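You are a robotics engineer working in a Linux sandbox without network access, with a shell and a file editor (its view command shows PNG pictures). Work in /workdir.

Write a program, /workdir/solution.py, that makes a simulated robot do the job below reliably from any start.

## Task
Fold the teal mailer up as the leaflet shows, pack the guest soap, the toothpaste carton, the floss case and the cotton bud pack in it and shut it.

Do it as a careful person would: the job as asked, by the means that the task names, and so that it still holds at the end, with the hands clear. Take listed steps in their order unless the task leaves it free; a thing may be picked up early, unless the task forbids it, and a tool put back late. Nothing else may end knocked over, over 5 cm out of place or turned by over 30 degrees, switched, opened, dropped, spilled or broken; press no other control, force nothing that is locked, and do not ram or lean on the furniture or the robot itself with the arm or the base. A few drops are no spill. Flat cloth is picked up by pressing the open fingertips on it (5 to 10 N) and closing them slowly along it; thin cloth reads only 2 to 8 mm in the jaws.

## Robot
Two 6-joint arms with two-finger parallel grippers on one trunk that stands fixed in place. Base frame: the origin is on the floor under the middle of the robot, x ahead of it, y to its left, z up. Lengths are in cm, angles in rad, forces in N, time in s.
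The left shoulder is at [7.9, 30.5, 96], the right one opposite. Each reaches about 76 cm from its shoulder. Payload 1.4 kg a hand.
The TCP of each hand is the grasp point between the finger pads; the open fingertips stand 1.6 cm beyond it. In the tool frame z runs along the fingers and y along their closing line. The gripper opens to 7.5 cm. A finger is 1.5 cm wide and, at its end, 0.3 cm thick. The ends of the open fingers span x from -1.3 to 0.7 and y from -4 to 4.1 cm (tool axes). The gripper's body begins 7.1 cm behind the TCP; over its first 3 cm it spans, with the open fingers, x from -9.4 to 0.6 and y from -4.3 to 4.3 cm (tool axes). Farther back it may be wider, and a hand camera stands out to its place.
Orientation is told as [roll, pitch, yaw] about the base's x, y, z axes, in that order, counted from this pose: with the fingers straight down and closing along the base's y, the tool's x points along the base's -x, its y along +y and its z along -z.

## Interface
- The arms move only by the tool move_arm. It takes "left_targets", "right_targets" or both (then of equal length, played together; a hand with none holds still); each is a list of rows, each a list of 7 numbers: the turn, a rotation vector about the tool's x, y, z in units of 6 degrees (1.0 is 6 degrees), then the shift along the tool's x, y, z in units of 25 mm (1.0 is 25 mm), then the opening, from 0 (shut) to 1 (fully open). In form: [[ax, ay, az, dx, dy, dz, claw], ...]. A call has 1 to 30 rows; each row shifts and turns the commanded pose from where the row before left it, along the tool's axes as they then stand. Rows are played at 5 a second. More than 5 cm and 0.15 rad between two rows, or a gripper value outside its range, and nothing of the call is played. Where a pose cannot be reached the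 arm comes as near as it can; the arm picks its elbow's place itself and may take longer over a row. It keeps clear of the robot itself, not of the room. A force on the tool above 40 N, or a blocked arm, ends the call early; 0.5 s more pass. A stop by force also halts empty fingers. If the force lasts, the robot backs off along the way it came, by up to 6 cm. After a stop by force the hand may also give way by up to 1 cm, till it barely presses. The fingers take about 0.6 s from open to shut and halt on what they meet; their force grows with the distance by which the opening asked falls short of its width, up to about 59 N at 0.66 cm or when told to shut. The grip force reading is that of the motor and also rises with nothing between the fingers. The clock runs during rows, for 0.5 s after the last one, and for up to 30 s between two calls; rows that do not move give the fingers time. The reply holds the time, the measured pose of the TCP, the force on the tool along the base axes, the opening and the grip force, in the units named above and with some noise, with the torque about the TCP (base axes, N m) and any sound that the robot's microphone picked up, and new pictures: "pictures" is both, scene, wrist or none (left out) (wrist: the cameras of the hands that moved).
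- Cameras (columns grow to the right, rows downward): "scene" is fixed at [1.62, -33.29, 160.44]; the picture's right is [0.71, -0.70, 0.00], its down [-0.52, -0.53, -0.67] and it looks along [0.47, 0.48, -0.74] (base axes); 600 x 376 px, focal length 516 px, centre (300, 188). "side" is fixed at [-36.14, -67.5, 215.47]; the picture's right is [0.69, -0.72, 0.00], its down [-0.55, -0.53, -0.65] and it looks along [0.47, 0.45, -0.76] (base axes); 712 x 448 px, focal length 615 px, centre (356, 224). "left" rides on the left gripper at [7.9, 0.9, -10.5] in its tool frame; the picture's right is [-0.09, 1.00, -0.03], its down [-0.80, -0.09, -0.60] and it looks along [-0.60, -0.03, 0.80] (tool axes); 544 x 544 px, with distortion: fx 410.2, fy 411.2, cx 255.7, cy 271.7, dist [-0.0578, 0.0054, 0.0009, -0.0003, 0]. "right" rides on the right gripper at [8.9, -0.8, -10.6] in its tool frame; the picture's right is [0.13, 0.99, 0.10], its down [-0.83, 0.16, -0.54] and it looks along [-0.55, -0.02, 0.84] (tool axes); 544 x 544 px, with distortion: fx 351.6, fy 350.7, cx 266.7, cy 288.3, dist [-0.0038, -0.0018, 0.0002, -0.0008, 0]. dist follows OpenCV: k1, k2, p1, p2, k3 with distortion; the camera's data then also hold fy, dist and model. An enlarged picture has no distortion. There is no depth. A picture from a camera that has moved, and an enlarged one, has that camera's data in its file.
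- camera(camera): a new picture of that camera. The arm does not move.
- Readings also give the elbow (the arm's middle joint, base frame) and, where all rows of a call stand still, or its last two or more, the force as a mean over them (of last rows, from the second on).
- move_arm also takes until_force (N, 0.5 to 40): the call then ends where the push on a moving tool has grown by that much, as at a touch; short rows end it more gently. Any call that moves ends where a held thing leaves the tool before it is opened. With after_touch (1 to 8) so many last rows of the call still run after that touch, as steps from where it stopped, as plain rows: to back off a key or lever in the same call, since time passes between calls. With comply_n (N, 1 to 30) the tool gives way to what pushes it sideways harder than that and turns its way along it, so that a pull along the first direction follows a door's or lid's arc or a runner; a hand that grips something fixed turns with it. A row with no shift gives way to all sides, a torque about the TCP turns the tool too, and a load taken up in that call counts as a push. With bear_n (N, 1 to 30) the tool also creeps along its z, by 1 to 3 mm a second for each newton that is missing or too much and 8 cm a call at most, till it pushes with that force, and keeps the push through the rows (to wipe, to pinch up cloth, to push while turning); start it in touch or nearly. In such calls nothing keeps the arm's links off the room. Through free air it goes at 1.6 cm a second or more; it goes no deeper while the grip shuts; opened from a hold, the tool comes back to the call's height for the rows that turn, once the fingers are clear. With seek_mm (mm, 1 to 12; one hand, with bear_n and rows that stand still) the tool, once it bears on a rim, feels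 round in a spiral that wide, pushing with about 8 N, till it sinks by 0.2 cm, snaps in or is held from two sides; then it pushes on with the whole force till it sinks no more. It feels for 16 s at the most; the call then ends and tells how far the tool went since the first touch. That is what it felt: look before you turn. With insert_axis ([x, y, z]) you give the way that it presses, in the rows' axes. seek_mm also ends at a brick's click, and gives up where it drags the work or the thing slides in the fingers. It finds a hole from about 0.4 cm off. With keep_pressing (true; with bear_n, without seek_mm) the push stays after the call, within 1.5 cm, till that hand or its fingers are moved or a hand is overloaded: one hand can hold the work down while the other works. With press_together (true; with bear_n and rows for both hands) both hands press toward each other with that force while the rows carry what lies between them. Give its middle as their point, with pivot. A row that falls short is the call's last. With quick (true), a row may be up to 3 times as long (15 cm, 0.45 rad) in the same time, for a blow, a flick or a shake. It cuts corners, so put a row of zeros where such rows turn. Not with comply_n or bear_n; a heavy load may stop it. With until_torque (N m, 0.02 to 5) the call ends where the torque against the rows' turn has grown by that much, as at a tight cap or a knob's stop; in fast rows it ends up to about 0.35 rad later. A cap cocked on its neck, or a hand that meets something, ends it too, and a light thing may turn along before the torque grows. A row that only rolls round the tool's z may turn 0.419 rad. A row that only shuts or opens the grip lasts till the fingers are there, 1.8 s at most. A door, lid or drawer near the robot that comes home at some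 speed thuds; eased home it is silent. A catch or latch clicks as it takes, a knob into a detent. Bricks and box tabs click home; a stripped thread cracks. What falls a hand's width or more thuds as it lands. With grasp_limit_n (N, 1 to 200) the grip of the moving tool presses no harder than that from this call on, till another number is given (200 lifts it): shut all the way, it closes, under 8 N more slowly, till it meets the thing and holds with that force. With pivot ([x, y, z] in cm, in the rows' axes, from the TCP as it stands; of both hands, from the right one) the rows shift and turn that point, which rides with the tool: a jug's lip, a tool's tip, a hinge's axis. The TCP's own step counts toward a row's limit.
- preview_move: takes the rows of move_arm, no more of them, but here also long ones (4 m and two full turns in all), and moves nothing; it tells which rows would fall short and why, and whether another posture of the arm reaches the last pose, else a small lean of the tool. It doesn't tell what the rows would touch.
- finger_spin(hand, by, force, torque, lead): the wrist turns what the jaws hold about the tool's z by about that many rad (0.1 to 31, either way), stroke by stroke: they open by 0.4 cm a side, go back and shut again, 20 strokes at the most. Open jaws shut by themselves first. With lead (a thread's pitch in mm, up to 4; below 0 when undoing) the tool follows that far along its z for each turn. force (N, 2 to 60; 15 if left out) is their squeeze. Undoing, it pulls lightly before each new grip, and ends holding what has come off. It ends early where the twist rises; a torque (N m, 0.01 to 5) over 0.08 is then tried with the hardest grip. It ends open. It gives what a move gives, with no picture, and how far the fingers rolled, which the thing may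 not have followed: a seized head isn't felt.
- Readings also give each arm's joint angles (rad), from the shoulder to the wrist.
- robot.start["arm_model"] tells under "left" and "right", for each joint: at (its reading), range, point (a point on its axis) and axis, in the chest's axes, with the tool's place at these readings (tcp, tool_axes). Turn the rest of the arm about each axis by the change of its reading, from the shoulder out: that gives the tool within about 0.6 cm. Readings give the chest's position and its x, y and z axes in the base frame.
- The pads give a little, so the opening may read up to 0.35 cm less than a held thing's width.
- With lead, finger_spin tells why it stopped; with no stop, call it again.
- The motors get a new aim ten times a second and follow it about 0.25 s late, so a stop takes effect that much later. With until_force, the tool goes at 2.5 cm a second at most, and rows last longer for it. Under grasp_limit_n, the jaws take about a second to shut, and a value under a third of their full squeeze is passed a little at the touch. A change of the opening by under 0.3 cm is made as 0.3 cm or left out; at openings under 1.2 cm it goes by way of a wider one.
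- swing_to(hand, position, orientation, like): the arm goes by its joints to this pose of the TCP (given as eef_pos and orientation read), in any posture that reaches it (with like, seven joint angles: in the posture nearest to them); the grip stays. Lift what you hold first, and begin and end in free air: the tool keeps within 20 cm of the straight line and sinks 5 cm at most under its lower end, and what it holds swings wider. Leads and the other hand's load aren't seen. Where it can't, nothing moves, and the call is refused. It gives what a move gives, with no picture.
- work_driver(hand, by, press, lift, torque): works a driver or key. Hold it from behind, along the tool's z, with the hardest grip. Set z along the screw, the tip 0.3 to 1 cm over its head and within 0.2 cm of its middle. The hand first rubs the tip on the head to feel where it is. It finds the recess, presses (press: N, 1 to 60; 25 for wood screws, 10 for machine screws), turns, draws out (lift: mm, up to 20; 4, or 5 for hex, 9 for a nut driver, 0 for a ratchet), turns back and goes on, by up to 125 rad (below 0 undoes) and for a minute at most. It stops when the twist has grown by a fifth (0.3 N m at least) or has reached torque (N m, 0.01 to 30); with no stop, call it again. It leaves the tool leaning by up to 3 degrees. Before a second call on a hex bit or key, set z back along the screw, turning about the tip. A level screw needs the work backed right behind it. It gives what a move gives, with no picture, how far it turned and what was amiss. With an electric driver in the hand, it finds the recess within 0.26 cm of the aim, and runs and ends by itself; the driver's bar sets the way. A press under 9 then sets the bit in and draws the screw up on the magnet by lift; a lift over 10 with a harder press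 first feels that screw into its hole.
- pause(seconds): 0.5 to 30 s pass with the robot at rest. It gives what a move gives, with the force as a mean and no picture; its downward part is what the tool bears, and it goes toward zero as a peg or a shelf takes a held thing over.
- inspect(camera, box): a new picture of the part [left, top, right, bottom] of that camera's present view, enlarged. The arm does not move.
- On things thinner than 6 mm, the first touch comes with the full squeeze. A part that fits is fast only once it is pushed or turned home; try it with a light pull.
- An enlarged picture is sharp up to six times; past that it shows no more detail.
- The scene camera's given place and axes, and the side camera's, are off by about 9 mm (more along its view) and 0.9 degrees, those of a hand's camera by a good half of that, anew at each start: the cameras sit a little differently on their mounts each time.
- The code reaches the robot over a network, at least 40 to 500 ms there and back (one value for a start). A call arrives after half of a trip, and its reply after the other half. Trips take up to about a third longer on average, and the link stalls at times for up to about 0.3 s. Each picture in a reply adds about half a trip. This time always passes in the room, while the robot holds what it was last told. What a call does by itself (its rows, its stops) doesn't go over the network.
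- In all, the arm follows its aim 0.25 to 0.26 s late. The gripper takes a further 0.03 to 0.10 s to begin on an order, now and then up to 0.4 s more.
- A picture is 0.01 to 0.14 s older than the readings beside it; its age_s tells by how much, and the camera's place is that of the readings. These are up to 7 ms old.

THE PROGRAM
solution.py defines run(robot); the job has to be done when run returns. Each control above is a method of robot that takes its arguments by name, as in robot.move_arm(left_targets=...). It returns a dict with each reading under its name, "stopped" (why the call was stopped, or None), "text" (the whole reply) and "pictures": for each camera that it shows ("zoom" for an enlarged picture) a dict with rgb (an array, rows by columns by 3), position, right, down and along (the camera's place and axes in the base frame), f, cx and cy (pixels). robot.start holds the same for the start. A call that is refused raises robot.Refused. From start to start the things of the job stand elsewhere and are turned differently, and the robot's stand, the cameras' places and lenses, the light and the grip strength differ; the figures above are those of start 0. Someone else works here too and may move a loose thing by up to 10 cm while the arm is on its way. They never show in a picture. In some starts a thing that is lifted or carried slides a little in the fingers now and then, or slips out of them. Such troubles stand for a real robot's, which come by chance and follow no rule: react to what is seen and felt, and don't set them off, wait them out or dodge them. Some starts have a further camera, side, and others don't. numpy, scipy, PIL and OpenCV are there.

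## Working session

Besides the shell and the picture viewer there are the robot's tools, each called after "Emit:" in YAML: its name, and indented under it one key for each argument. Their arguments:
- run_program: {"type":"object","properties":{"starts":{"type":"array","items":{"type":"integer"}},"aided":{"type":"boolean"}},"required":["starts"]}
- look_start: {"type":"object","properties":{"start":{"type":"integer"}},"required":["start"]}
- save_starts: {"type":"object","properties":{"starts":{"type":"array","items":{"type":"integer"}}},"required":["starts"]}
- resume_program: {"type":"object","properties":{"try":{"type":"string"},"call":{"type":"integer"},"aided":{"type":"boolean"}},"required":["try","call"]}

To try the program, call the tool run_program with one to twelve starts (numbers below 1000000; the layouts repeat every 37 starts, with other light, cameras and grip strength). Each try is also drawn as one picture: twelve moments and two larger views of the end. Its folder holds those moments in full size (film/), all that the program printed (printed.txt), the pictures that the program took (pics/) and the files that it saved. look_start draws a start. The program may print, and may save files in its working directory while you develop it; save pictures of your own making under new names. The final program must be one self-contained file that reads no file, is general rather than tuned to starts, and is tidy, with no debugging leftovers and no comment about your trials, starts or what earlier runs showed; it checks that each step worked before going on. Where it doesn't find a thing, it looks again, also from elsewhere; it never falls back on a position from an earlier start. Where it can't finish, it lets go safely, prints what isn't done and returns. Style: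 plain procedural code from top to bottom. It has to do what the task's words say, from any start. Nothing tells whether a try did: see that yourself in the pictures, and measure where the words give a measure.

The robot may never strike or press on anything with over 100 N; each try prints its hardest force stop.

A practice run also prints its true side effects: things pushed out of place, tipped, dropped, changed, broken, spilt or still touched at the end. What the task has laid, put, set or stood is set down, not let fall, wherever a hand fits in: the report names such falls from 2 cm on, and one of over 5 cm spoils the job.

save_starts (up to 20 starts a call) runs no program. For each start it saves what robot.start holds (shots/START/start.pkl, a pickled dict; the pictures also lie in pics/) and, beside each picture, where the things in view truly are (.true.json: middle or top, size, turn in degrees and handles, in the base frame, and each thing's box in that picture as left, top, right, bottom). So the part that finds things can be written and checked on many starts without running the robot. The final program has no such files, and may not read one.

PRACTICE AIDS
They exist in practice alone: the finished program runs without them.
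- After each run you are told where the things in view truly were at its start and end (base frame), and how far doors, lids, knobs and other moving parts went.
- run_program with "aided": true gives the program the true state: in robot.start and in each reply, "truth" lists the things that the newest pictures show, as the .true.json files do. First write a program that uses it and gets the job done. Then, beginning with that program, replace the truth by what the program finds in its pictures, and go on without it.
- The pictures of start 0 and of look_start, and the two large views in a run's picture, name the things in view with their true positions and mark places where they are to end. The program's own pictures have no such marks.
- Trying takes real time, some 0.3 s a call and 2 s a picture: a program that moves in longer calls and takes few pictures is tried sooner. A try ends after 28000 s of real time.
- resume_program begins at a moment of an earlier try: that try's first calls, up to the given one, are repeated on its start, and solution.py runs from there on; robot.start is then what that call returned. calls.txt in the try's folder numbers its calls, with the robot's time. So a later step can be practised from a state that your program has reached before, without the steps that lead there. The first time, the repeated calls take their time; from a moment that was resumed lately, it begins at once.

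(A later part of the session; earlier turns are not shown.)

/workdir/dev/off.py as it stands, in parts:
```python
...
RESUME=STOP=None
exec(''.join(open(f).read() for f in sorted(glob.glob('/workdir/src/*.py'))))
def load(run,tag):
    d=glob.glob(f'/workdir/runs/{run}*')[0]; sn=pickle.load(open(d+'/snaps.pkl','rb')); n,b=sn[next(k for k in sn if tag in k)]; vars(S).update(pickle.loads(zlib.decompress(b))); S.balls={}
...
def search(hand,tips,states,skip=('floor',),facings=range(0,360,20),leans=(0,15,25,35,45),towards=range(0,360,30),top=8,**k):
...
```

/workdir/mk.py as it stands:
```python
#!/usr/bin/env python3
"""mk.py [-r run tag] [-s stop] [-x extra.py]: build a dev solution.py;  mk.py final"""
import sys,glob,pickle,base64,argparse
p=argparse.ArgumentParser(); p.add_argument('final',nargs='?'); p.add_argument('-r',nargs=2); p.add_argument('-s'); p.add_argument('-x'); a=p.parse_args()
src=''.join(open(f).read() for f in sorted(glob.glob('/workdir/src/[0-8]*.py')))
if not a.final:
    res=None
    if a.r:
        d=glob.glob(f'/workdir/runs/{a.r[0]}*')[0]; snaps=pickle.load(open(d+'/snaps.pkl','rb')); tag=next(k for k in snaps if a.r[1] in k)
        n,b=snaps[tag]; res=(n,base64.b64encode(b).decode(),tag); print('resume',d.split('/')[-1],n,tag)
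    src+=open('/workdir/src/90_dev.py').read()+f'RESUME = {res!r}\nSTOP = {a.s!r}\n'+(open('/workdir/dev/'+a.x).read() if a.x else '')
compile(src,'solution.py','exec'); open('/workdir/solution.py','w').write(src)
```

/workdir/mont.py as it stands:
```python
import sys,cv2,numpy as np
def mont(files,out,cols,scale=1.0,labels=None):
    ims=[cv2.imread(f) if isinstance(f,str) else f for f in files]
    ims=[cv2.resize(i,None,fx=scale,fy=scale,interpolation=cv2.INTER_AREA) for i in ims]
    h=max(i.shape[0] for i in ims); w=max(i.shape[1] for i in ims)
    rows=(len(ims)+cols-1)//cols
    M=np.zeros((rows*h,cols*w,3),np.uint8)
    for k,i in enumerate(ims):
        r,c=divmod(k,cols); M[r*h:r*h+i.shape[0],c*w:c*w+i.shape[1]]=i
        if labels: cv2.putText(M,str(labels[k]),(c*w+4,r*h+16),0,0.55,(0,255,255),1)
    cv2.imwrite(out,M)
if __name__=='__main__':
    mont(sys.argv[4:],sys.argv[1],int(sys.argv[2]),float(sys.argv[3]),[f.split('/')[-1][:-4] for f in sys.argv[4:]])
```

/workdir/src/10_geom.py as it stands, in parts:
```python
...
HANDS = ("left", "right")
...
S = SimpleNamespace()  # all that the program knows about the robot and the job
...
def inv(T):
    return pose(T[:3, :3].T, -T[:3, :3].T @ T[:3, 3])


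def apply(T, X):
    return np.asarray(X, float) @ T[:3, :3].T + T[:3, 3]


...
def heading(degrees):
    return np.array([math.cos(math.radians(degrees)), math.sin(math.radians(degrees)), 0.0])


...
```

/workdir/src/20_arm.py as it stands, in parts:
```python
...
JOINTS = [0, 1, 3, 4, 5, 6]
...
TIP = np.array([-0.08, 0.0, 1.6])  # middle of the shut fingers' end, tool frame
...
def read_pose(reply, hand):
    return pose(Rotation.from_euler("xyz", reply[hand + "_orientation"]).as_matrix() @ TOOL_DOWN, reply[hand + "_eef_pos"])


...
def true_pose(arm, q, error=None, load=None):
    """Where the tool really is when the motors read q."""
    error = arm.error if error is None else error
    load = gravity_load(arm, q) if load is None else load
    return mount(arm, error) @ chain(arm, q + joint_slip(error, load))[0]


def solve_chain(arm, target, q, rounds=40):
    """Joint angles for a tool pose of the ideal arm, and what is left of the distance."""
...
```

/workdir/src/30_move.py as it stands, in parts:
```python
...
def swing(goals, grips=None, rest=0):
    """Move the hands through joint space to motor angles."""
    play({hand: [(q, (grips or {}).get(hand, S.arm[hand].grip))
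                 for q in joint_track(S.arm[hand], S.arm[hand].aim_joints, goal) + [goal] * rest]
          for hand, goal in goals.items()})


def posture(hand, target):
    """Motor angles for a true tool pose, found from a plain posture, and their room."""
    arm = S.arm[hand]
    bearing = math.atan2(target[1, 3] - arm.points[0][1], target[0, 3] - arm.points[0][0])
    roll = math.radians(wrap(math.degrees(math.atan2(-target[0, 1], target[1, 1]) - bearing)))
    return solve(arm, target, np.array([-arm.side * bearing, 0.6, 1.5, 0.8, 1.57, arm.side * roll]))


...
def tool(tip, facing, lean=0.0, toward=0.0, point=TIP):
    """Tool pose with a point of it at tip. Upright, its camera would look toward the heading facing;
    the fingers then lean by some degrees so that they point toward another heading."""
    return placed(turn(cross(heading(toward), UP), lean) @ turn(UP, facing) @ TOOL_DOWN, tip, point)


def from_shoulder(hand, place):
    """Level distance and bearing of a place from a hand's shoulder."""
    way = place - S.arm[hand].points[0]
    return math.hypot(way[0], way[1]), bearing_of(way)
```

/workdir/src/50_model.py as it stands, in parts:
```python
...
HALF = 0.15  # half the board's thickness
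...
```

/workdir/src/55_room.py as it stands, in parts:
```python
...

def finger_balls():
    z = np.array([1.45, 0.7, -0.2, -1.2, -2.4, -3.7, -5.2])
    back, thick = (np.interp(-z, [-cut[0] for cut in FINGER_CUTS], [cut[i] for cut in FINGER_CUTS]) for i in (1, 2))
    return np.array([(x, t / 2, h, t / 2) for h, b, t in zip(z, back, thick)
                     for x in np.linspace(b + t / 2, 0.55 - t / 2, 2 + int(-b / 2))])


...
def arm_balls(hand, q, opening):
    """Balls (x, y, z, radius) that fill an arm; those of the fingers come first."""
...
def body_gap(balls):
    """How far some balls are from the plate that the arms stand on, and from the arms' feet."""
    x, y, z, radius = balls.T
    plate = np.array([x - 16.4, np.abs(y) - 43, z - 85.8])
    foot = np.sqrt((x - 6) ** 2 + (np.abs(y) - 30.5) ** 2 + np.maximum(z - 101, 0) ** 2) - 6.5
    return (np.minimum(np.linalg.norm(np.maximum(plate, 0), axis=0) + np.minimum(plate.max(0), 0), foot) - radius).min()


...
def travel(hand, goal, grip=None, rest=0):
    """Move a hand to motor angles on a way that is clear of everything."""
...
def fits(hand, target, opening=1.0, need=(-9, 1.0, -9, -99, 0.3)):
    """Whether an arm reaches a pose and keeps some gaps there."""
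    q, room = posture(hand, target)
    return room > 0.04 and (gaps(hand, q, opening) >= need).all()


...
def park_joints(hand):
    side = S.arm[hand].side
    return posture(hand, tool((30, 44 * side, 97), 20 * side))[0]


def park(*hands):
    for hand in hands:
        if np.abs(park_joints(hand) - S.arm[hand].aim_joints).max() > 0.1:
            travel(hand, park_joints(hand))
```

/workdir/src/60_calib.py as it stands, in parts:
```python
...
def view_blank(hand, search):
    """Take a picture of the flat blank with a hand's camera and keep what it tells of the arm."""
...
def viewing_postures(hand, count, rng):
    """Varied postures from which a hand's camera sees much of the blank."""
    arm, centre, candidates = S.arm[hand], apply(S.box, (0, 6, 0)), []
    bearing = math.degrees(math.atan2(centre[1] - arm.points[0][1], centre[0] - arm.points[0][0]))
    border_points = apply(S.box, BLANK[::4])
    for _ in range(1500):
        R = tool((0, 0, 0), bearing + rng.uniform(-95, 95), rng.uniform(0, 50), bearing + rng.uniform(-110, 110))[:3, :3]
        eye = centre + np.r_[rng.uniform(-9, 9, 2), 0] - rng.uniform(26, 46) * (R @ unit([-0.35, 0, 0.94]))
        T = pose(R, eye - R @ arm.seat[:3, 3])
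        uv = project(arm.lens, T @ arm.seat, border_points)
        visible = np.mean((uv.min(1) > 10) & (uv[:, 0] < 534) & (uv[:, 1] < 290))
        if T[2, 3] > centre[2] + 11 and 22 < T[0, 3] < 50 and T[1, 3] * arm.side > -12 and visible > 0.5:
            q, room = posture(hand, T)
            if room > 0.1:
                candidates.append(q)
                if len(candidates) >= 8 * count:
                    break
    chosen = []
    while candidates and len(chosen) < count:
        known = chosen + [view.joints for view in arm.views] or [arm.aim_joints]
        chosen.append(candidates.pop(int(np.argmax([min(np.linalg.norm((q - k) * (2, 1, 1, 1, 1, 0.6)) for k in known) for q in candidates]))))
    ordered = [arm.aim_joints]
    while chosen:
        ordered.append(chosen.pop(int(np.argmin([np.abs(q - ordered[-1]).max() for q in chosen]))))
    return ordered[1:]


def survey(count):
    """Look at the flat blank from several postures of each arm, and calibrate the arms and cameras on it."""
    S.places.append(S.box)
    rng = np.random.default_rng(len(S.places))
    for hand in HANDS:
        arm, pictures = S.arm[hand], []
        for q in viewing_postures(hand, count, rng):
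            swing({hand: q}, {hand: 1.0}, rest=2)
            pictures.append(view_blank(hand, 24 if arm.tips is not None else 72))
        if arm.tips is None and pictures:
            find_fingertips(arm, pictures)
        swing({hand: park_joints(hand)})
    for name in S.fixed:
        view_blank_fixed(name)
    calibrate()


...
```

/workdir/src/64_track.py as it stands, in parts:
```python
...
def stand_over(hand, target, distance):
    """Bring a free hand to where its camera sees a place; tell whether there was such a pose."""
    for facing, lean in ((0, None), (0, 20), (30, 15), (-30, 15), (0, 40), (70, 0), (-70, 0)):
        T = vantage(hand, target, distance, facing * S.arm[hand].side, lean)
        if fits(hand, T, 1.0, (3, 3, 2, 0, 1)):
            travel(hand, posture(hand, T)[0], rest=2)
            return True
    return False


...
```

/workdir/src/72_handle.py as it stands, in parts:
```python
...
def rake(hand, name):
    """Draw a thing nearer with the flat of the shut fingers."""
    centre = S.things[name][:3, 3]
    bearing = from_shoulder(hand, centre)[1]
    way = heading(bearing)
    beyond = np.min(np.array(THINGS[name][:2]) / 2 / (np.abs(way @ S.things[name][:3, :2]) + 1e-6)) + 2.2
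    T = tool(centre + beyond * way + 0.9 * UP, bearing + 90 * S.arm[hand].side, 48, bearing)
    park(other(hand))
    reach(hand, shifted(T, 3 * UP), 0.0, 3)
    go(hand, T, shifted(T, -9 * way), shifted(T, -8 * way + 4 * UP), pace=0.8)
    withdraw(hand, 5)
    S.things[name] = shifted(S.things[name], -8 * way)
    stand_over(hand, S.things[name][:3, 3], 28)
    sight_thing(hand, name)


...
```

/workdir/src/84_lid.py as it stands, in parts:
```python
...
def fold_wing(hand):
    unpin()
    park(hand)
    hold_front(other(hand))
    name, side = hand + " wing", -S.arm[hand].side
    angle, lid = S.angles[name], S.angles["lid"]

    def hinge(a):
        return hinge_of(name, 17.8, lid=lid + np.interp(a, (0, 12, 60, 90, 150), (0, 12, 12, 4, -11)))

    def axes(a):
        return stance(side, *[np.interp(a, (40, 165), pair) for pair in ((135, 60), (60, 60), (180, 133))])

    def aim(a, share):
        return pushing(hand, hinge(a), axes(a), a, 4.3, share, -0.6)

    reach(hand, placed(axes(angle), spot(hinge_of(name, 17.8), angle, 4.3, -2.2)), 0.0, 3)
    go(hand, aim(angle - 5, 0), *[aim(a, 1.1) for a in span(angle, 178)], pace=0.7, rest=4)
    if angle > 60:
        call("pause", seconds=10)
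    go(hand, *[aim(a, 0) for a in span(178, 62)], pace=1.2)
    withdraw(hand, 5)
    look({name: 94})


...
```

View /workdir/runs/071_start12/film.png

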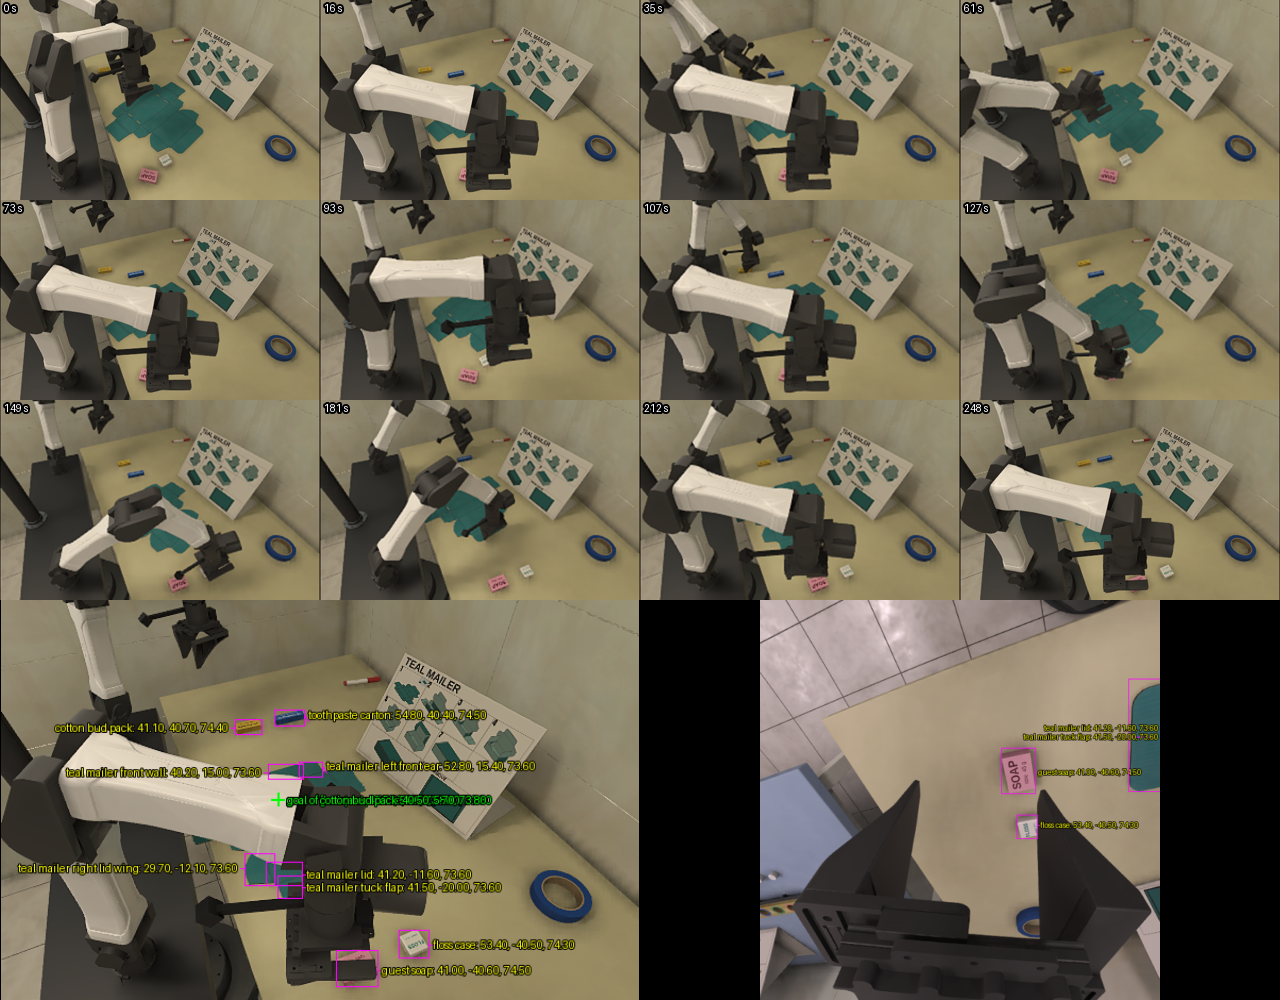

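```bash
cd /workdir; cat > dev/t.py <<'EOF'
exec(open('/workdir/dev/off.py').read())
load('071','straight#2')
cams=[]
for s in range(20):
    st=pickle.load(open(f'/workdir/shots/{s}/start.pkl','rb')); cams.append({c:np.array(p['position']) for c,p in st['pictures'].items() if c not in HANDS})
print([(c['scene'].round().tolist(),c['side'].round().tolist() if 'side' in c else None) for c in cams])
pts=np.array([(x,y,76) for x in range(30,56,5) for y in range(-20,21,5)],float)
def share(b,e):
    d=pts-e; d/=np.linalg.norm(d,axis=1)[:,None]; v=b[:,:3]-e; t=v@d.T
    return (np.sqrt(np.maximum((v*v).sum(1)[:,None]-t*t,0))>b[:,3:]+0.8).all(0).mean()
for h in HANDS:
  sd=S.arm[h].side
  for be in (30,55,75,90):
    for r,z in ((26,97),(16,95),(20,92)):
        T=tool(np.array([7.9,30.5*sd,z])+r*heading(be*sd),be*sd); q,room=posture(h,T); b=arm_balls(h,q,1)
        sh=[share(b,c['scene']) for c in cams]; sh2=[share(b,c['side']) for c in cams if 'side' in c]
        print(h,be,r,z,f'room {room:.2f} body {body_gap(b[:-6]):.1f} ymax {np.abs(b[:,1]).max()+3:.0f} scene {np.mean(sh):.2f} {np.min(sh):.2f} side {np.mean(sh2):.2f} {np.min(sh2):.2f}',q)
EOF
python3 dev/t.py; python3 - <<'EOF'
import sys; sys.path.insert(0,'/workdir')
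from mont import mont; import cv2,glob
fs=[f for s in range(20) for f in glob.glob(f'/workdir/shots/{s}/pics/000_side.png')][:12]
mont([cv2.imread(f) for f in fs],'/workdir/m.png',4,0.55,[f.split('/')[3] for f in fs])
EOF
```

```text
[([2.0, -33.0, 160.0], [-36.0, -68.0, 215.0]), ([-34.0, -117.0, 188.0], [91.0, -59.0, 150.0]), ([82.0, 35.0, 159.0], [24.0, 55.0, 156.0]), ([80.0, -55.0, 146.0], [5.0, 62.0, 146.0]), ([15.0, -54.0, 165.0], [-14.0, 67.0, 192.0]), ([29.0, -50.0, 152.0], [-66.0, -135.0, 198.0]), ([10.0, -105.0, 158.0], [80.0, -72.0, 139.0]), ([20.0, -43.0, 170.0], [88.0, -37.0, 170.0]), ([41.0, -38.0, 163.0], [35.0, -81.0, 224.0]), ([40.0, 73.0, 161.0], [38.0, -51.0, 157.0]), ([28.0, -64.0, 159.0], [95.0, -88.0, 178.0]), ([46.0, -47.0, 146.0], [-31.0, -68.0, 208.0]), ([24.0, -66.0, 150.0], [81.0, 57.0, 153.0]), ([27.0, -64.0, 160.0], [15.0, -111.0, 217.0]), ([28.0, 56.0, 163.0], [85.0, -30.0, 163.0]), ([82.0, -55.0, 148.0], [34.0, -23.0, 176.0]), ([34.0, -65.0, 136.0], [72.0, 74.0, 154.0]), ([52.0, 65.0, 161.0], [80.0, -93.0, 177.0]), ([54.0, 56.0, 158.0], [59.0, -70.0, 160.0]), ([48.0, -45.0, 148.0], [67.0, 74.0, 148.0])]
left 30 26 97 room 0.12 body 12.1 ymax 55 scene 0.99 0.80 side 0.94 0.20 [-0.5   0.23  1.57  1.42  1.53  0.03]
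left 30 16 95 room 0.21 body 2.9 ymax 50 scene 1.00 0.96 side 0.94 0.09 [-0.49 -0.15  2.04  1.32  1.53  0.04]
left 30 20 92 room 0.34 body 4.9 ymax 52 scene 1.00 0.96 side 0.94 0.11 [-0.5   0.02  2.01  1.19  1.53  0.04]
left 55 26 97 room 0.12 body 11.9 ymax 64 scene 1.00 1.00 side 0.95 0.13 [-0.9   0.2   1.6   1.41  1.54  0.07]
left 55 16 95 room 0.21 body 2.6 ymax 56 scene 1.00 1.00 side 0.96 0.20 [-0.87 -0.18  2.06  1.33  1.54  0.1 ]
left 55 20 92 room 0.34 body 4.5 ymax 59 scene 1.00 1.00 side 0.96 0.33 [-0.89 -0.    2.03  1.19  1.54  0.08]
left 75 26 97 room 0.13 body 11.4 ymax 69 scene 1.00 1.00 side 0.99 0.72 [-1.23  0.17  1.64  1.41  1.54  0.09]
left 75 16 95 room 0.20 body 2.2 ymax 60 scene 1.00 1.00 side 0.99 0.78 [-1.19 -0.21  2.09  1.33  1.54  0.13]
left 75 20 92 room 0.34 body 3.9 ymax 64 scene 1.00 1.00 side 0.99 0.91 [-1.21 -0.04  2.06  1.19  1.54  0.11]
left 90 26 97 room 0.13 body 11.0 ymax 71 scene 1.00 1.00 side 1.00 1.00 [-1.48  0.14  1.67  1.4   1.55  0.11]
left 90 16 95 room 0.20 body 1.9 ymax 61 scene 1.00 1.00 side 1.00 1.00 [-1.43 -0.24  2.11  1.34  1.55  0.15]
left 90 20 92 room 0.34 body 3.5 ymax 65 scene 1.00 1.00 side 1.00 1.00 [-1.45 -0.07  2.08  1.19  1.55  0.13]
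right 30 26 97 room 0.18 body 11.7 ymax 55 scene 0.82 0.00 side 0.93 0.56 [-0.52  0.17  1.62  1.35  1.55 -0.  ]
right 30 16 95 room 0.25 body 2.9 ymax 50 scene 0.88 0.28 side 0.93 0.35 [-0.52 -0.21  2.07  1.28  1.55 -0.  ]
right 30 20 92 room 0.40 body 4.9 ymax 52 scene 0.88 0.22 side 0.94 0.48 [-0.52 -0.05  2.05  1.14  1.55 -0.  ]
right 55 26 97 room 0.18 body 11.5 ymax 64 scene 0.92 0.07 side 0.96 0.48 [-0.94  0.16  1.63  1.35  1.55  0.01]
right 55 16 95 room 0.25 body 2.6 ymax 56 scene 0.94 0.17 side 0.95 0.35 [-0.93 -0.22  2.07  1.29  1.55  0.02]
right 55 20 92 room 0.39 body 4.5 ymax 59 scene 0.93 0.19 side 0.96 0.43 [-0.94 -0.05  2.05  1.14  1.55  0.02]
right 75 26 97 room 0.19 body 11.4 ymax 69 scene 0.95 0.15 side 0.96 0.37 [-1.28  0.15  1.64  1.35  1.55  0.03]
right 75 16 95 room 0.25 body 2.2 ymax 60 scene 0.96 0.26 side 0.95 0.19 [-1.26 -0.24  2.08  1.29  1.55  0.04]
right 75 20 92 room 0.39 body 4.0 ymax 64 scene 0.97 0.31 side 0.95 0.24 [-1.27 -0.07  2.06  1.14  1.55  0.03]
right 90 26 97 room 0.19 body 11.0 ymax 71 scene 0.97 0.37 side 0.95 0.17 [-1.53  0.13  1.65  1.35  1.55  0.03]
right 90 16 95 room 0.25 body 1.9 ymax 61 scene 0.98 0.52 side 0.95 0.17 [-1.52 -0.25  2.09  1.29  1.55  0.05]
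right 90 20 92 room 0.39 body 3.5 ymax 65 scene 0.97 0.50 side 0.95 0.09 [-1.53 -0.08  2.06  1.14  1.55  0.04]
```

View /workdir/m.png

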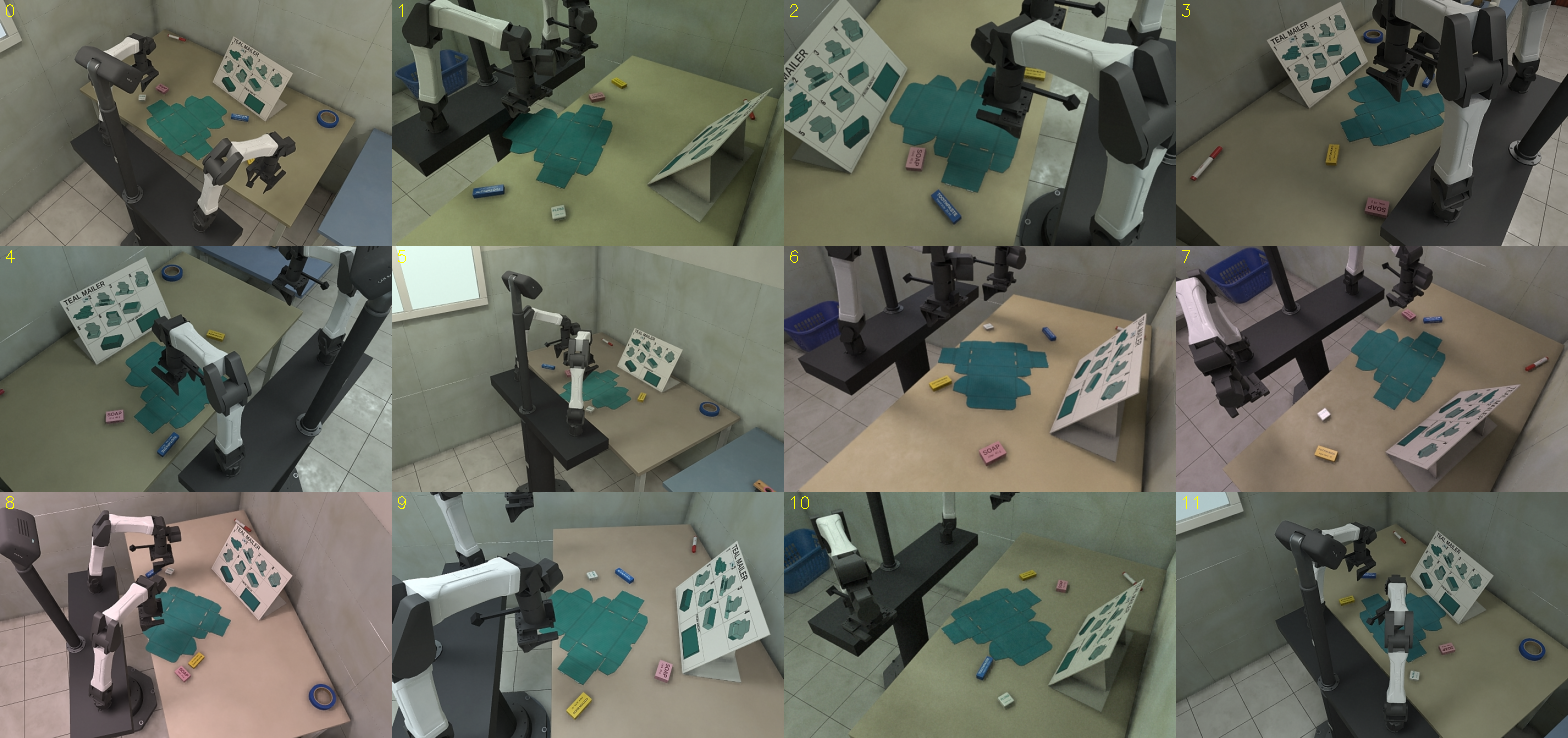

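```bash
cd /workdir; cat > dev/ed.py <<'EOF'
import glob
def sub(a,b,n=1):
    fs=[f for f in sorted(glob.glob('/workdir/src/*.py')) if a in open(f).read()]; assert len(fs)==1,(fs,a)
    s=open(fs[0]).read(); assert n==0 or s.count(a)==n,(s.count(a),a); open(fs[0],'w').write(s.replace(a,b))
def redef(name,text):
    import re
    for f in sorted(glob.glob('/workdir/src/[0-8]*.py')):
        s=open(f).read(); m=re.search(r'^def '+name+r'\(.*?(?=\n\n\n|\Z)',s,re.S|re.M)
        if m: open(f,'w').write(s[:m.start()]+text.strip('\n')+s[m.end():] if text.strip() else s[:m.start()]+s[m.end()+3:]); return
    raise KeyError(name)
EOF
python3 - <<'EOF'
exec(open('/workdir/dev/ed.py').read())
sub("tool((30, 44 * side, 97), 20 * side)","tool((13, 50 * side, 93), 75 * side)")
sub('''and visible > 0.5:
            q, room = posture(hand, T)
            if room > 0.1:
                candidates.append(q)
                if len(candidates) >= 8 * count:
                    break
''','''and visible > 0.5 and fits(hand, T, 1.0, ROOMY):
            candidates.append(posture(hand, T)[0])
            if len(candidates) >= 8 * count:
                break
''')
sub("(3, 3, 2, 0, 1)","ROOMY")
sub("def finger_balls():","ROOMY = (3, 3, 2, 0, 2)  # gaps that a hand in free air keeps\n\n\ndef finger_balls():")
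sub("3.6)])\n\n\nROOMY","3.6)])\nROOMY")
sub('''            swing({hand: q}, {hand: 1.0}, rest=2)
            pictures.append(view_blank(hand, 24 if arm.tips is not None else 72))
''','''            with suppress(Failed):
                travel(hand, q, 1.0, rest=2)
                pictures.append(view_blank(hand, 24 if arm.tips is not None else 72))
''')
sub('''        swing({hand: park_joints(hand)})
    for name in S.fixed:''','''        park(hand)
    for name in S.fixed:''')
sub("    bearing = math.degrees(math.atan2(centre[1] - arm.points[0][1], centre[0] - arm.points[0][0]))\n","    bearing = from_shoulder(hand, centre)[1]\n")
EOF
./mk.py -r 071 'straight#2'
```

```text
resume 071_start12 109 lay the flat mailer straight#2
```

Emit:
resume_program:
  try: "071_start12"
  call: 109
  aided: true

```text
start 12: the program ran to its end; ended at 930 s after 402 calls; force stops 0; side effects: none; picture: runs/072_start12/film.png
truly, at the start (base frame, cm): teal mailer middle [43.4, -0.2, 73.6], turned -156.0 degrees; guest soap middle [31.8, -34.0, 74.5], turned 145.0 degrees; teal mailer inside top [43.6, -0.6, 73.8], turned -156.0 degrees; toothpaste carton middle [44.9, 27.2, 74.5], turned 177.0 degrees; floss case middle [40.2, -30.4, 74.3], turned -172.0 degrees; cotton bud pack middle [28.5, 38.1, 74.4], turned 172.0 degrees; teal mailer right front ear middle [28.3, 2.8, 73.6], turned to -0.0 degrees (shut 90.0, open 0.0); teal mailer front wall middle [39.8, 8.0, 73.6], turned to 0.0 degrees (shut 90.0, open 0.0); teal mailer right back ear middle [35.4, -13.3, 73.6], turned to 0.0 degrees (shut 90.0, open 0.0); teal mailer right wall top middle [28.0, -6.9, 73.6], turned to 0.0 degrees (shut 90.0, open 0.0); teal mailer right outer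 wall middle [31.1, -5.6, 73.6], turned to -0.0 degrees (shut 90.0, open 0.0); teal mailer right inner wall middle [25.0, -8.3, 73.6], turned to 0.0 degrees (shut 90.0, open 0.0); teal mailer right lid wing middle [40.1, -21.1, 73.6], turned to 0.0 degrees (shut 90.0, open 0.0); teal mailer back wall middle [47.0, -8.4, 73.6], turned to -0.0 degrees (shut 90.0, open 0.0); teal mailer left front ear middle [51.4, 13.0, 73.6], turned to -0.0 degrees (shut 90.0, open 0.0); teal mailer lid middle [50.5, -16.4, 73.6], turned to -0.0 degrees (shut 90.0, open 0.0)
truly, at the end (base frame, cm): teal mailer middle [41.7, 0.2, 73.6], turned -87.0 degrees; guest soap middle [41.0, -40.6, 74.5], turned 179.0 degrees; teal mailer inside top [42.1, 0.2, 73.8], turned -87.0 degrees; toothpaste carton middle [54.8, 40.4, 74.5], turned 180.0 degrees; floss case middle [53.4, -40.5, 74.3], turned -179.0 degrees; cotton bud pack middle [41.1, 40.7, 74.4], turned 180.0 degrees
truly, parts that move: teal mailer right front ear turns from 90 (shut) to 0 (open) degrees: -0 at the start, -25 to 172 on the way, 90 at the end; teal mailer front wall turns from 90 (shut) to 0 (open) degrees: 0 at the start, 0 to 145.3 on the way, 88 at the end; teal mailer right back ear turns from 90 (shut) to 0 (open) degrees: 0 at the start, -55.9 to 172 on the way, 92.2 at the end; teal mailer right wall top turns from 90 (shut) to 0 (open) degrees: 0 at the start, 0 to 0.3 on the way, 0.2 at the end; teal mailer right outer wall turns from 90 (shut) to 0 (open) degrees: -0 at the start, -0 to 0.2 on the way, 0.1 at the end; teal mailer right inner wall turns from 90 (shut) to 0 (open) degrees: 0 at the start, 0 to 0 on the way, -0 at the end; teal mailer right lid wing turns from 90 (shut) to 0 (open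) degrees: 0 at the start, 0 to 0.1 on the way, 0.1 at the end; teal mailer back wall turns from 90 (shut) to 0 (open) degrees: -0 at the start, -0 to 154 on the way, 90 at the end
Not finished: could not lock the left side: it does not come right. The steps after that are not done either.
calls 511 pics 97 real 1224 retries ['turn the mailer', 'lift the left side', 'lock the left side', 'lock the left side', 'lock the left side']
```

```bash
cd /workdir; cat runs/072*/log.txt | cut -c1-200
```

```text
== lay the flat mailer straight#1: call 109 t=190.7
   look[114-117] riscsi q0.61 at 41.6,6.3,-178 moved 0.3,-0.1,4 err 0.1,0.2,-0 
   survey[138] [41.36  6.09 73.53] -178.0 -178.0 gauge [ 0.86 -0.01 -0.07] views [9, 9] ['scene', 'side']
== raise the front's edge#1: call 138 t=253.6
   look[142-144] siscri q0.62 at 41.4,6.1,-178 moved -0.0,-0.0,0 err 0.0,0.0,-0 
   prise 32
   look[164-166] scsile q0.62 at 41.5,6.3,-178 moved -0.1,-0.2,0 err 0.1,0.3,0 front=8/7
== crease the flap#1: call 166 t=296.3
   look[173-175] scsile q0.63 at 41.3,6.2,-178 moved 0.1,0.1,0 err -0.0,0.1,0 front=7
   prise 32
   look[193-195] sirisc q0.62 at 41.5,5.9,-178 moved -0.1,0.3,-0 err 0.1,-0.2,0 front=8 flap=9/9
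   pressed to 133 r 3.9
   look[204-206] sirile q0.60 at 41.3,6.2,-178 moved 0.1,-0.3,-0 err -0.1,0.1,-0 front=7 flap=73/74
== raise the lid#1: call 206 t=361.0
   look[213-215] scsile q0.62 at 41.3,6.2,-178 moved -0.0,-0.0,0 err -0.0,0.1,0 front=7/7
   look[224-226] siscri q0.61 at 41.3,6.1,-178 moved -0.0,0.2,-0 err -0.0,-0.0,0 front=7/7 back=9/10 lid=1/0
== raise the lid#2: call 226 t=392.7
   look[232-234] sirile q0.57 at 41.4,6.4,-178 moved -0.1,-0.3,0 err 0.1,0.3,0 front=6/7 back=53/45 lid=-12/1 flap=78/74
== fold the back wall#1: call 234 t=407.9
   pressed to 154 r 5.3
   look[262-266] siscriri q0.43 at 41.4,6.1,-178 moved 0.1,0.2,-0 err 0.0,0.0,0 front=6/7 back=90/89 lid=-25/-24 RbackE=0/-31
== fold the front wall#1: call 266 t=466.5
   look[273-275] siscri q0.34 at 41.6,6.1,-178 moved -0.2,0.0,-0 err 0.2,0.0,-0 front=8/7 back=111/89 lid=-50/-24 flap=58/70 RbackE=0/-31
   pressed to 149 r 4.5
   look[297-301] silescle q0.63 at 41.6,5.6,-180 moved 0.0,0.5,-2 err 0.2,0.0,0 front=86/87
== turn the mailer#1: call 301 t=539.6
   look[307-308] sisc q0.63 at 41.3,5.7,-180 moved 0.3,-0.1,-0 err -0.1,0.1,0 
   look[316-319] lescsi q0.59 at 41.6,0.8,-109 moved 0.1,0.6,-1 err 0.0,-0.1,-0 
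== turn the mailer#2: call 319 t=584.9
   look[321-322] sisc q0.58 at 41.6,1.1,-109 moved -0.3,-0.1,-0 err 0.1,0.1,-0 
   look[331-334] lesisc q0.57 at 41.3,0.1,-90 moved -0.1,0.3,0 err 0.0,-0.0,0 
== fold the right back ear#1: call 334 t=615.2
   look[338-340] siscle q0.58 at 41.3,0.0,-90 moved 0.0,0.0,-0 err -0.0,0.0,-0 
   look[347-348] risi q0.59 at 41.5,-0.1,-90 moved 0.1,0.1,-0 err 0.1,-0.1,-0 RbackE=91/92 LbackE=-24/-31
== fold the right front ear#1: call 348 t=646.8
   look[355-356] siri q0.38 at 41.9,0.3,-86 moved -0.4,0.4,4 err -0.3,-0.2,0 front=76/72 RfrontE=93/94 RbackE=87/92 LbackE=-24/-31
== fold the left back ear#1: call 356 t=665.5
   look[363-365] siscri q0.58 at 42.3,0.6,-86 moved -0.2,0.4,0 err 0.1,-0.0,0 RbackE=88/92
   look[372-374] sileri q0.60 at 42.6,0.5,-86 moved 0.1,0.3,-0 err 0.3,-0.1,0 LbackE=93/93
== fold the left front ear#1: call 374 t=704.1
   look[381-382] lesi q0.60 at 42.3,0.4,-86 moved 0.0,-0.3,-0 err -0.0,-0.2,0 LfrontE=93/92
== lift the left side#1: call 382 t=722.9
   prise 37
   look[400-402] siscle q0.59 at 42.4,0.7,-86 moved -0.2,0.1,0 err 0.0,0.2,0 RfrontE=85/90 Linner=5/6
== lift the left side#2: call 402 t=748.1
   prise 43
   look[417-419] siscle q0.59 at 42.4,0.6,-86 moved 0.0,0.0,-0 err 0.1,0.1,0 
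== lock the left side#1: call 419 t=768.5
   look[427-429] siscri q0.55 at 42.5,0.5,-86 moved 0.1,0.0,-1 err -0.0,0.1,1 back=90/90 RbackE=89/92
   look[437-439] sileri q0.55 at 42.6,0.4,-86 moved 0.2,0.1,0 err 0.1,-0.0,0 front=86/87 RbackE=84/92
  ~~ 449 click, click
   look[453-456] lesiri q0.48 at 42.5,0.0,-86 moved 0.4,-0.1,-0 err 0.0,-0.3,0 RbackE=84/92 Louter=97 Lrim=81 Linner=107/99
== lock the left side#2: call 456 t=826.7
   look[468-471] lesiri q0.49 at 42.5,-0.0,-86 moved 0.0,0.0,-0 err 0.1,-0.3,-0 RbackE=85/92 Louter=97 Lrim=81 Linner=106/98
== lock the left side#3: call 471 t=853.4
   look[483-486] sileri q0.48 at 42.6,-0.0,-86 moved 0.0,0.0,-0 err -0.0,-0.2,1 RbackE=85/92 Louter=97 Lrim=82 Linner=105/98
== lock the left side#4: call 486 t=881.3
   look[498-501] sileri q0.52 at 42.6,-0.1,-86 moved 0.1,0.0,-0 err 0.0,-0.3,1 RbackE=86/92 Louter=89 Lrim=93 Linner=94/97
```

```bash
cd /workdir; cat > dev/trace.py <<'EOF'
exec(open('/workdir/dev/off.py').read())
d=sorted(glob.glob(f'/workdir/runs/{sys.argv[1]}*'))[-1]; L=pickle.load(open(d+'/log.pkl','rb'))
h=sys.argv[2]; a,b=int(sys.argv[3]),int(sys.argv[4])
sts=[e for e in L if 'state' in e]
for e in L:
    if not a<=e['n']<=b or e['name'] not in('move_arm','pause'): continue
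    st=pickle.loads(zlib.decompress(([x for x in sts if x['n']>=e['n']] or sts[-1:])[0]['state'])); arm=st['arm'][h]; r=e['last']; B=st['box']
    q=solve_chain(arm,read_pose(r,h),np.array(r[h+'_joint angles'])[JOINTS])[0]
    T,A=true_pose(arm,q),true_pose(arm,e['aim'][h]); t=apply(T,TIP)
    print(e['n'],e['by'].split('>',1)[-1][-30:],'tip',apply(inv(B),t)+[0,0,HALF],'lag',B[:3,:3].T@(t-apply(A,TIP)),'F',(B[:3,:3].T@r[h+'_ft_force']).round(),'w',r[h+'_gripper_width'])
EOF
cat > dev/pics.py <<'EOF'
"""pics.py RUN cols scale n n n-n ... [o]: montage; o overlays the fitted edges"""
exec(open('/workdir/dev/off.py').read())
sys.path.insert(0,'/workdir')
from mont import mont
ims=[];lab=[]; run_=sys.argv[1]; cache={}
for a in sys.argv[4:]:
    if a=='o': continue
    if ':' in a: run_,a=a.split(':')
    L=cache.get(run_) or cache.setdefault(run_,pickle.load(open(sorted(glob.glob(f'/workdir/runs/{run_}*'))[-1]+'/log.pkl','rb')))
    lo,hi=int(a.split('-')[0]),int(a.split('-')[-1])
    for e in L:
      if lo<=e['n']<=hi:
        for c,p in (e['reply'].get('pictures') or {}).items():
            im=cv2.imdecode(p['png'],1)[...,::-1].astype(np.float32); im=np.ascontiguousarray(np.clip(im*min(2.2,215/np.percentile(im,98)),0,255).astype(np.uint8))
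            ims.append(im); lab.append(f"{run_}:{e['n']} {c}")
mont(ims,'/workdir/m.png',int(sys.argv[2]),float(sys.argv[3]),lab)
EOF
python3 dev/trace.py 072 left 440 467;  python3 dev/trace.py 072 right 235 262; python3 dev/pics.py 072 4 0.7 232-234 262-266 273-275 454
```

```text
440 l_side>slip_under>reach>travel tip [-25.38  -0.14   3.11] lag [0.38 0.15 0.01] F [ 1. -1.  0.] w 0.0
441 roll_side>slip_under>reach>go tip [-24.02  -0.09   1.91] lag [0.25 0.2  0.15] F [ 0. -3.  1.] w 0.0
442 roll_side>slip_under>go tip [-21.85  -0.23   0.45] lag [-0.57  0.05 -0.3 ] F [-4.  0. -0.] w 0.0
443 roll_side>go tip [-9.24 -0.41  6.14] lag [0.58 0.84 0.71] F [-1.  3.  1.] w 4.83
444 roll_side>go tip [-8.78  0.37  1.82] lag [-0.09  0.09  0.29] F [-2. -2.  3.] w 3.48
445 roll_side>go tip [-9.16  0.48  1.65] lag [-0.08  0.07  0.44] F [-2. -2.  4.] w 2.83
446 roll_side>go tip [-9.79  0.45  1.66] lag [-0.71  0.04  0.45] F [-5. -2.  6.] w 1.19
447 roll_side>go tip [-9.98  0.52  1.66] lag [-0.1   0.11  0.46] F [-2. -1.  5.] w 0.89
448 roll_side>go tip [-10.07   0.58   1.6 ] lag [-0.02  0.17  0.4 ] F [-1. -0.  4.] w 0.92
449 roll_side>go tip [-10.12   0.48   1.45] lag [1.5  2.67 2.56] F [-0. -0.  7.] w 0.92
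450 roll_side>let_go>go tip [-9.99  0.54  1.53] lag [0.12 0.05 0.08] F [-1. -1. -0.] w 0.92
451 roll_side>let_go>set_grip tip [-10.     0.53   1.52] lag [0.12 0.04 0.06] F [-2. -0.  1.] w 3.02
452 roll_side>let_go>withdraw>go tip [-9.36 -2.73  7.29] lag [ 0.47  0.29 -0.27] F [ 0.  2. -1.] w 3.02
453 de>look>look>stand_over>travel tip [-5.21 -4.45 25.03] lag [ 0.22  0.1  -0.05] F [-1. -2. -0.] w 3.02
457 roll_side>reach>travel tip [-20.69  -0.08   6.72] lag [0.51 0.24 0.13] F [1. 0. 1.] w 0.0
458 roll_side>reach>go tip [-19.44  -0.1    5.43] lag [0.23 0.22 0.13] F [-0. -2.  1.] w 0.0
459 roll_side>go tip [-9.16 -1.07  3.57] lag [0.44 0.17 0.18] F [-1. -1. -0.] w 4.46
460 roll_side>go tip [-9.06  0.03  1.36] lag [-0.37 -0.25 -0.17] F [-2. -2.  1.] w 3.59
461 roll_side>go tip [-9.75  0.22  1.12] lag [-0.68 -0.19 -0.08] F [-3.  1. -1.] w 2.11
462 roll_side>go tip [-10.29   0.28   0.95] lag [-0.87 -0.13 -0.25] F [-4. -2.  3.] w 0.89
463 roll_side>go tip [-10.34   0.29   0.97] lag [-0.29 -0.11 -0.24] F [-0. -0.  2.] w 0.89
464 roll_side>go tip [-10.39   0.24   0.92] lag [1.25 2.42 2.03] F [-2. -0.  8.] w 0.89
465 roll_side>let_go>go tip [-10.34   0.33   0.99] lag [0.04 0.08 0.07] F [-3. -1.  1.] w 0.89
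466 roll_side>let_go>set_grip tip [-10.22   0.48   1.11] lag [0.17 0.23 0.18] F [-1. -1.  1.] w 2.97
467 roll_side>let_go>withdraw>go tip [-9.59 -2.86  6.91] lag [ 0.44  0.16 -0.25] F [ 0.  1. -0.] w 2.97
235 fold_back>reach>travel tip [ 2.92 15.26  6.86] lag [-0.09 -0.08  0.06] F [-1.  0.  1.] w 0.0
236 fold_back>go tip [2.88 9.65 3.87] lag [-0.12  0.14  0.3 ] F [0. 1. 0.] w 0.0
237 fold_back>go tip [3.21 2.29 4.4 ] lag [-0.57  0.4   1.96] F [2. 7. 6.] w 0.0
238 fold_back>press_on>press_on>go tip [3.19 2.25 4.09] lag [-1.22 -0.97  3.82] F [ 0.  5. 11.] w 0.0
239 fold_back>press_on>press_on>go tip [3.2  2.11 3.95] lag [-1.51 -1.25  4.34] F [-1.  5. 10.] w 0.0
240 fold_back>press_on>press_on>go tip [3.21 1.96 3.73] lag [-1.88 -1.72  5.09] F [ 0.  5. 13.] w 0.0
241 fold_back>press_on>press_on>go tip [3.24 1.74 3.38] lag [-2.24 -2.44  5.83] F [ 2.  8. 17.] w 0.0
242 fold_back>press_on>press_on>go tip [3.25 1.62 3.11] lag [-2.64 -3.28  6.77] F [ 0.  6. 15.] w 0.0
243 fold_back>press_on>press_on tip [3.25 1.61 3.11] lag [-2.64 -3.29  6.77] F [ 1.  5. 16.] w 0.0
244 fold_back>press_on>press_on tip [3.25 1.57 3.06] lag [-2.64 -3.33  6.72] F [-0.  4. 16.] w 0.0
245 fold_back>press_on>press_on tip [3.22 1.53 2.99] lag [-2.67 -3.37  6.65] F [-0.  4. 15.] w 0.0
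246 fold_back>press_on>press_on>go tip [3.21 1.49 2.89] lag [-2.69 -3.62  6.8 ] F [ 0.  3. 16.] w 0.0
247 fold_back>press_on>press_on tip [3.2  1.35 2.68] lag [-2.7  -3.76  6.59] F [-1.  3. 14.] w 0.0
248 fold_back>press_on>press_on>go tip [3.18 1.32 2.6 ] lag [-2.47 -3.52  6.04] F [-1.  2. 14.] w 0.0
249 fold_back>press_on>press_on tip [3.18 1.33 2.59] lag [-2.47 -3.51  6.03] F [ 1.  1. 13.] w 0.0
250 fold_back>press_on>press_on>go tip [3.16 1.3  2.62] lag [-2.22 -3.22  5.49] F [-1.  1. 12.] w 0.0
251 fold_back>press_on>press_on tip [3.17 1.32 2.6 ] lag [-2.21 -3.2   5.47] F [ 1.  2. 12.] w 0.0
252 fold_back>press_on>press_on>go tip [3.15 1.31 2.65] lag [-1.96 -2.91  4.95] F [ 1.  3. 11.] w 0.0
253 fold_back>press_on>press_on tip [3.15 1.32 2.63] lag [-1.95 -2.9   4.93] F [ 0.  3. 11.] w 0.0
254 fold_back>press_on>press_on>go tip [3.14 1.31 2.65] lag [-1.71 -2.63  4.4 ] F [ 0.  1. 10.] w 0.0
255 fold_back>press_on>press_on tip [3.14 1.33 2.65] lag [-1.71 -2.61  4.4 ] F [ 0.  2. 10.] w 0.0
256 fold_back>press_on>press_on>go tip [3.12 1.33 2.7 ] lag [-1.48 -2.35  3.92] F [0. 1. 9.] w 0.0
257 fold_back>press_on>press_on tip [3.12 1.34 2.69] lag [-1.48 -2.34  3.91] F [0. 2. 9.] w 0.0
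258 fold_back>press_on>press_on>go tip [3.12 1.3  2.74] lag [-1.27 -2.13  3.46] F [-0.  1.  8.] w 0.0
259 fold_back>press_on>press_on tip [3.12 1.31 2.73] lag [-1.27 -2.13  3.44] F [1. 2. 8.] w 0.0
260 fold_back>go tip [2.97 7.73 4.37] lag [-0.03 -0.18 -0.26] F [-3. -1. -1.] w 0.0
261 fold_back>withdraw>go tip [ 2.9  11.09  7.74] lag [-0.06 -0.15 -0.19] F [-1.  0. -1.] w 0.0
```

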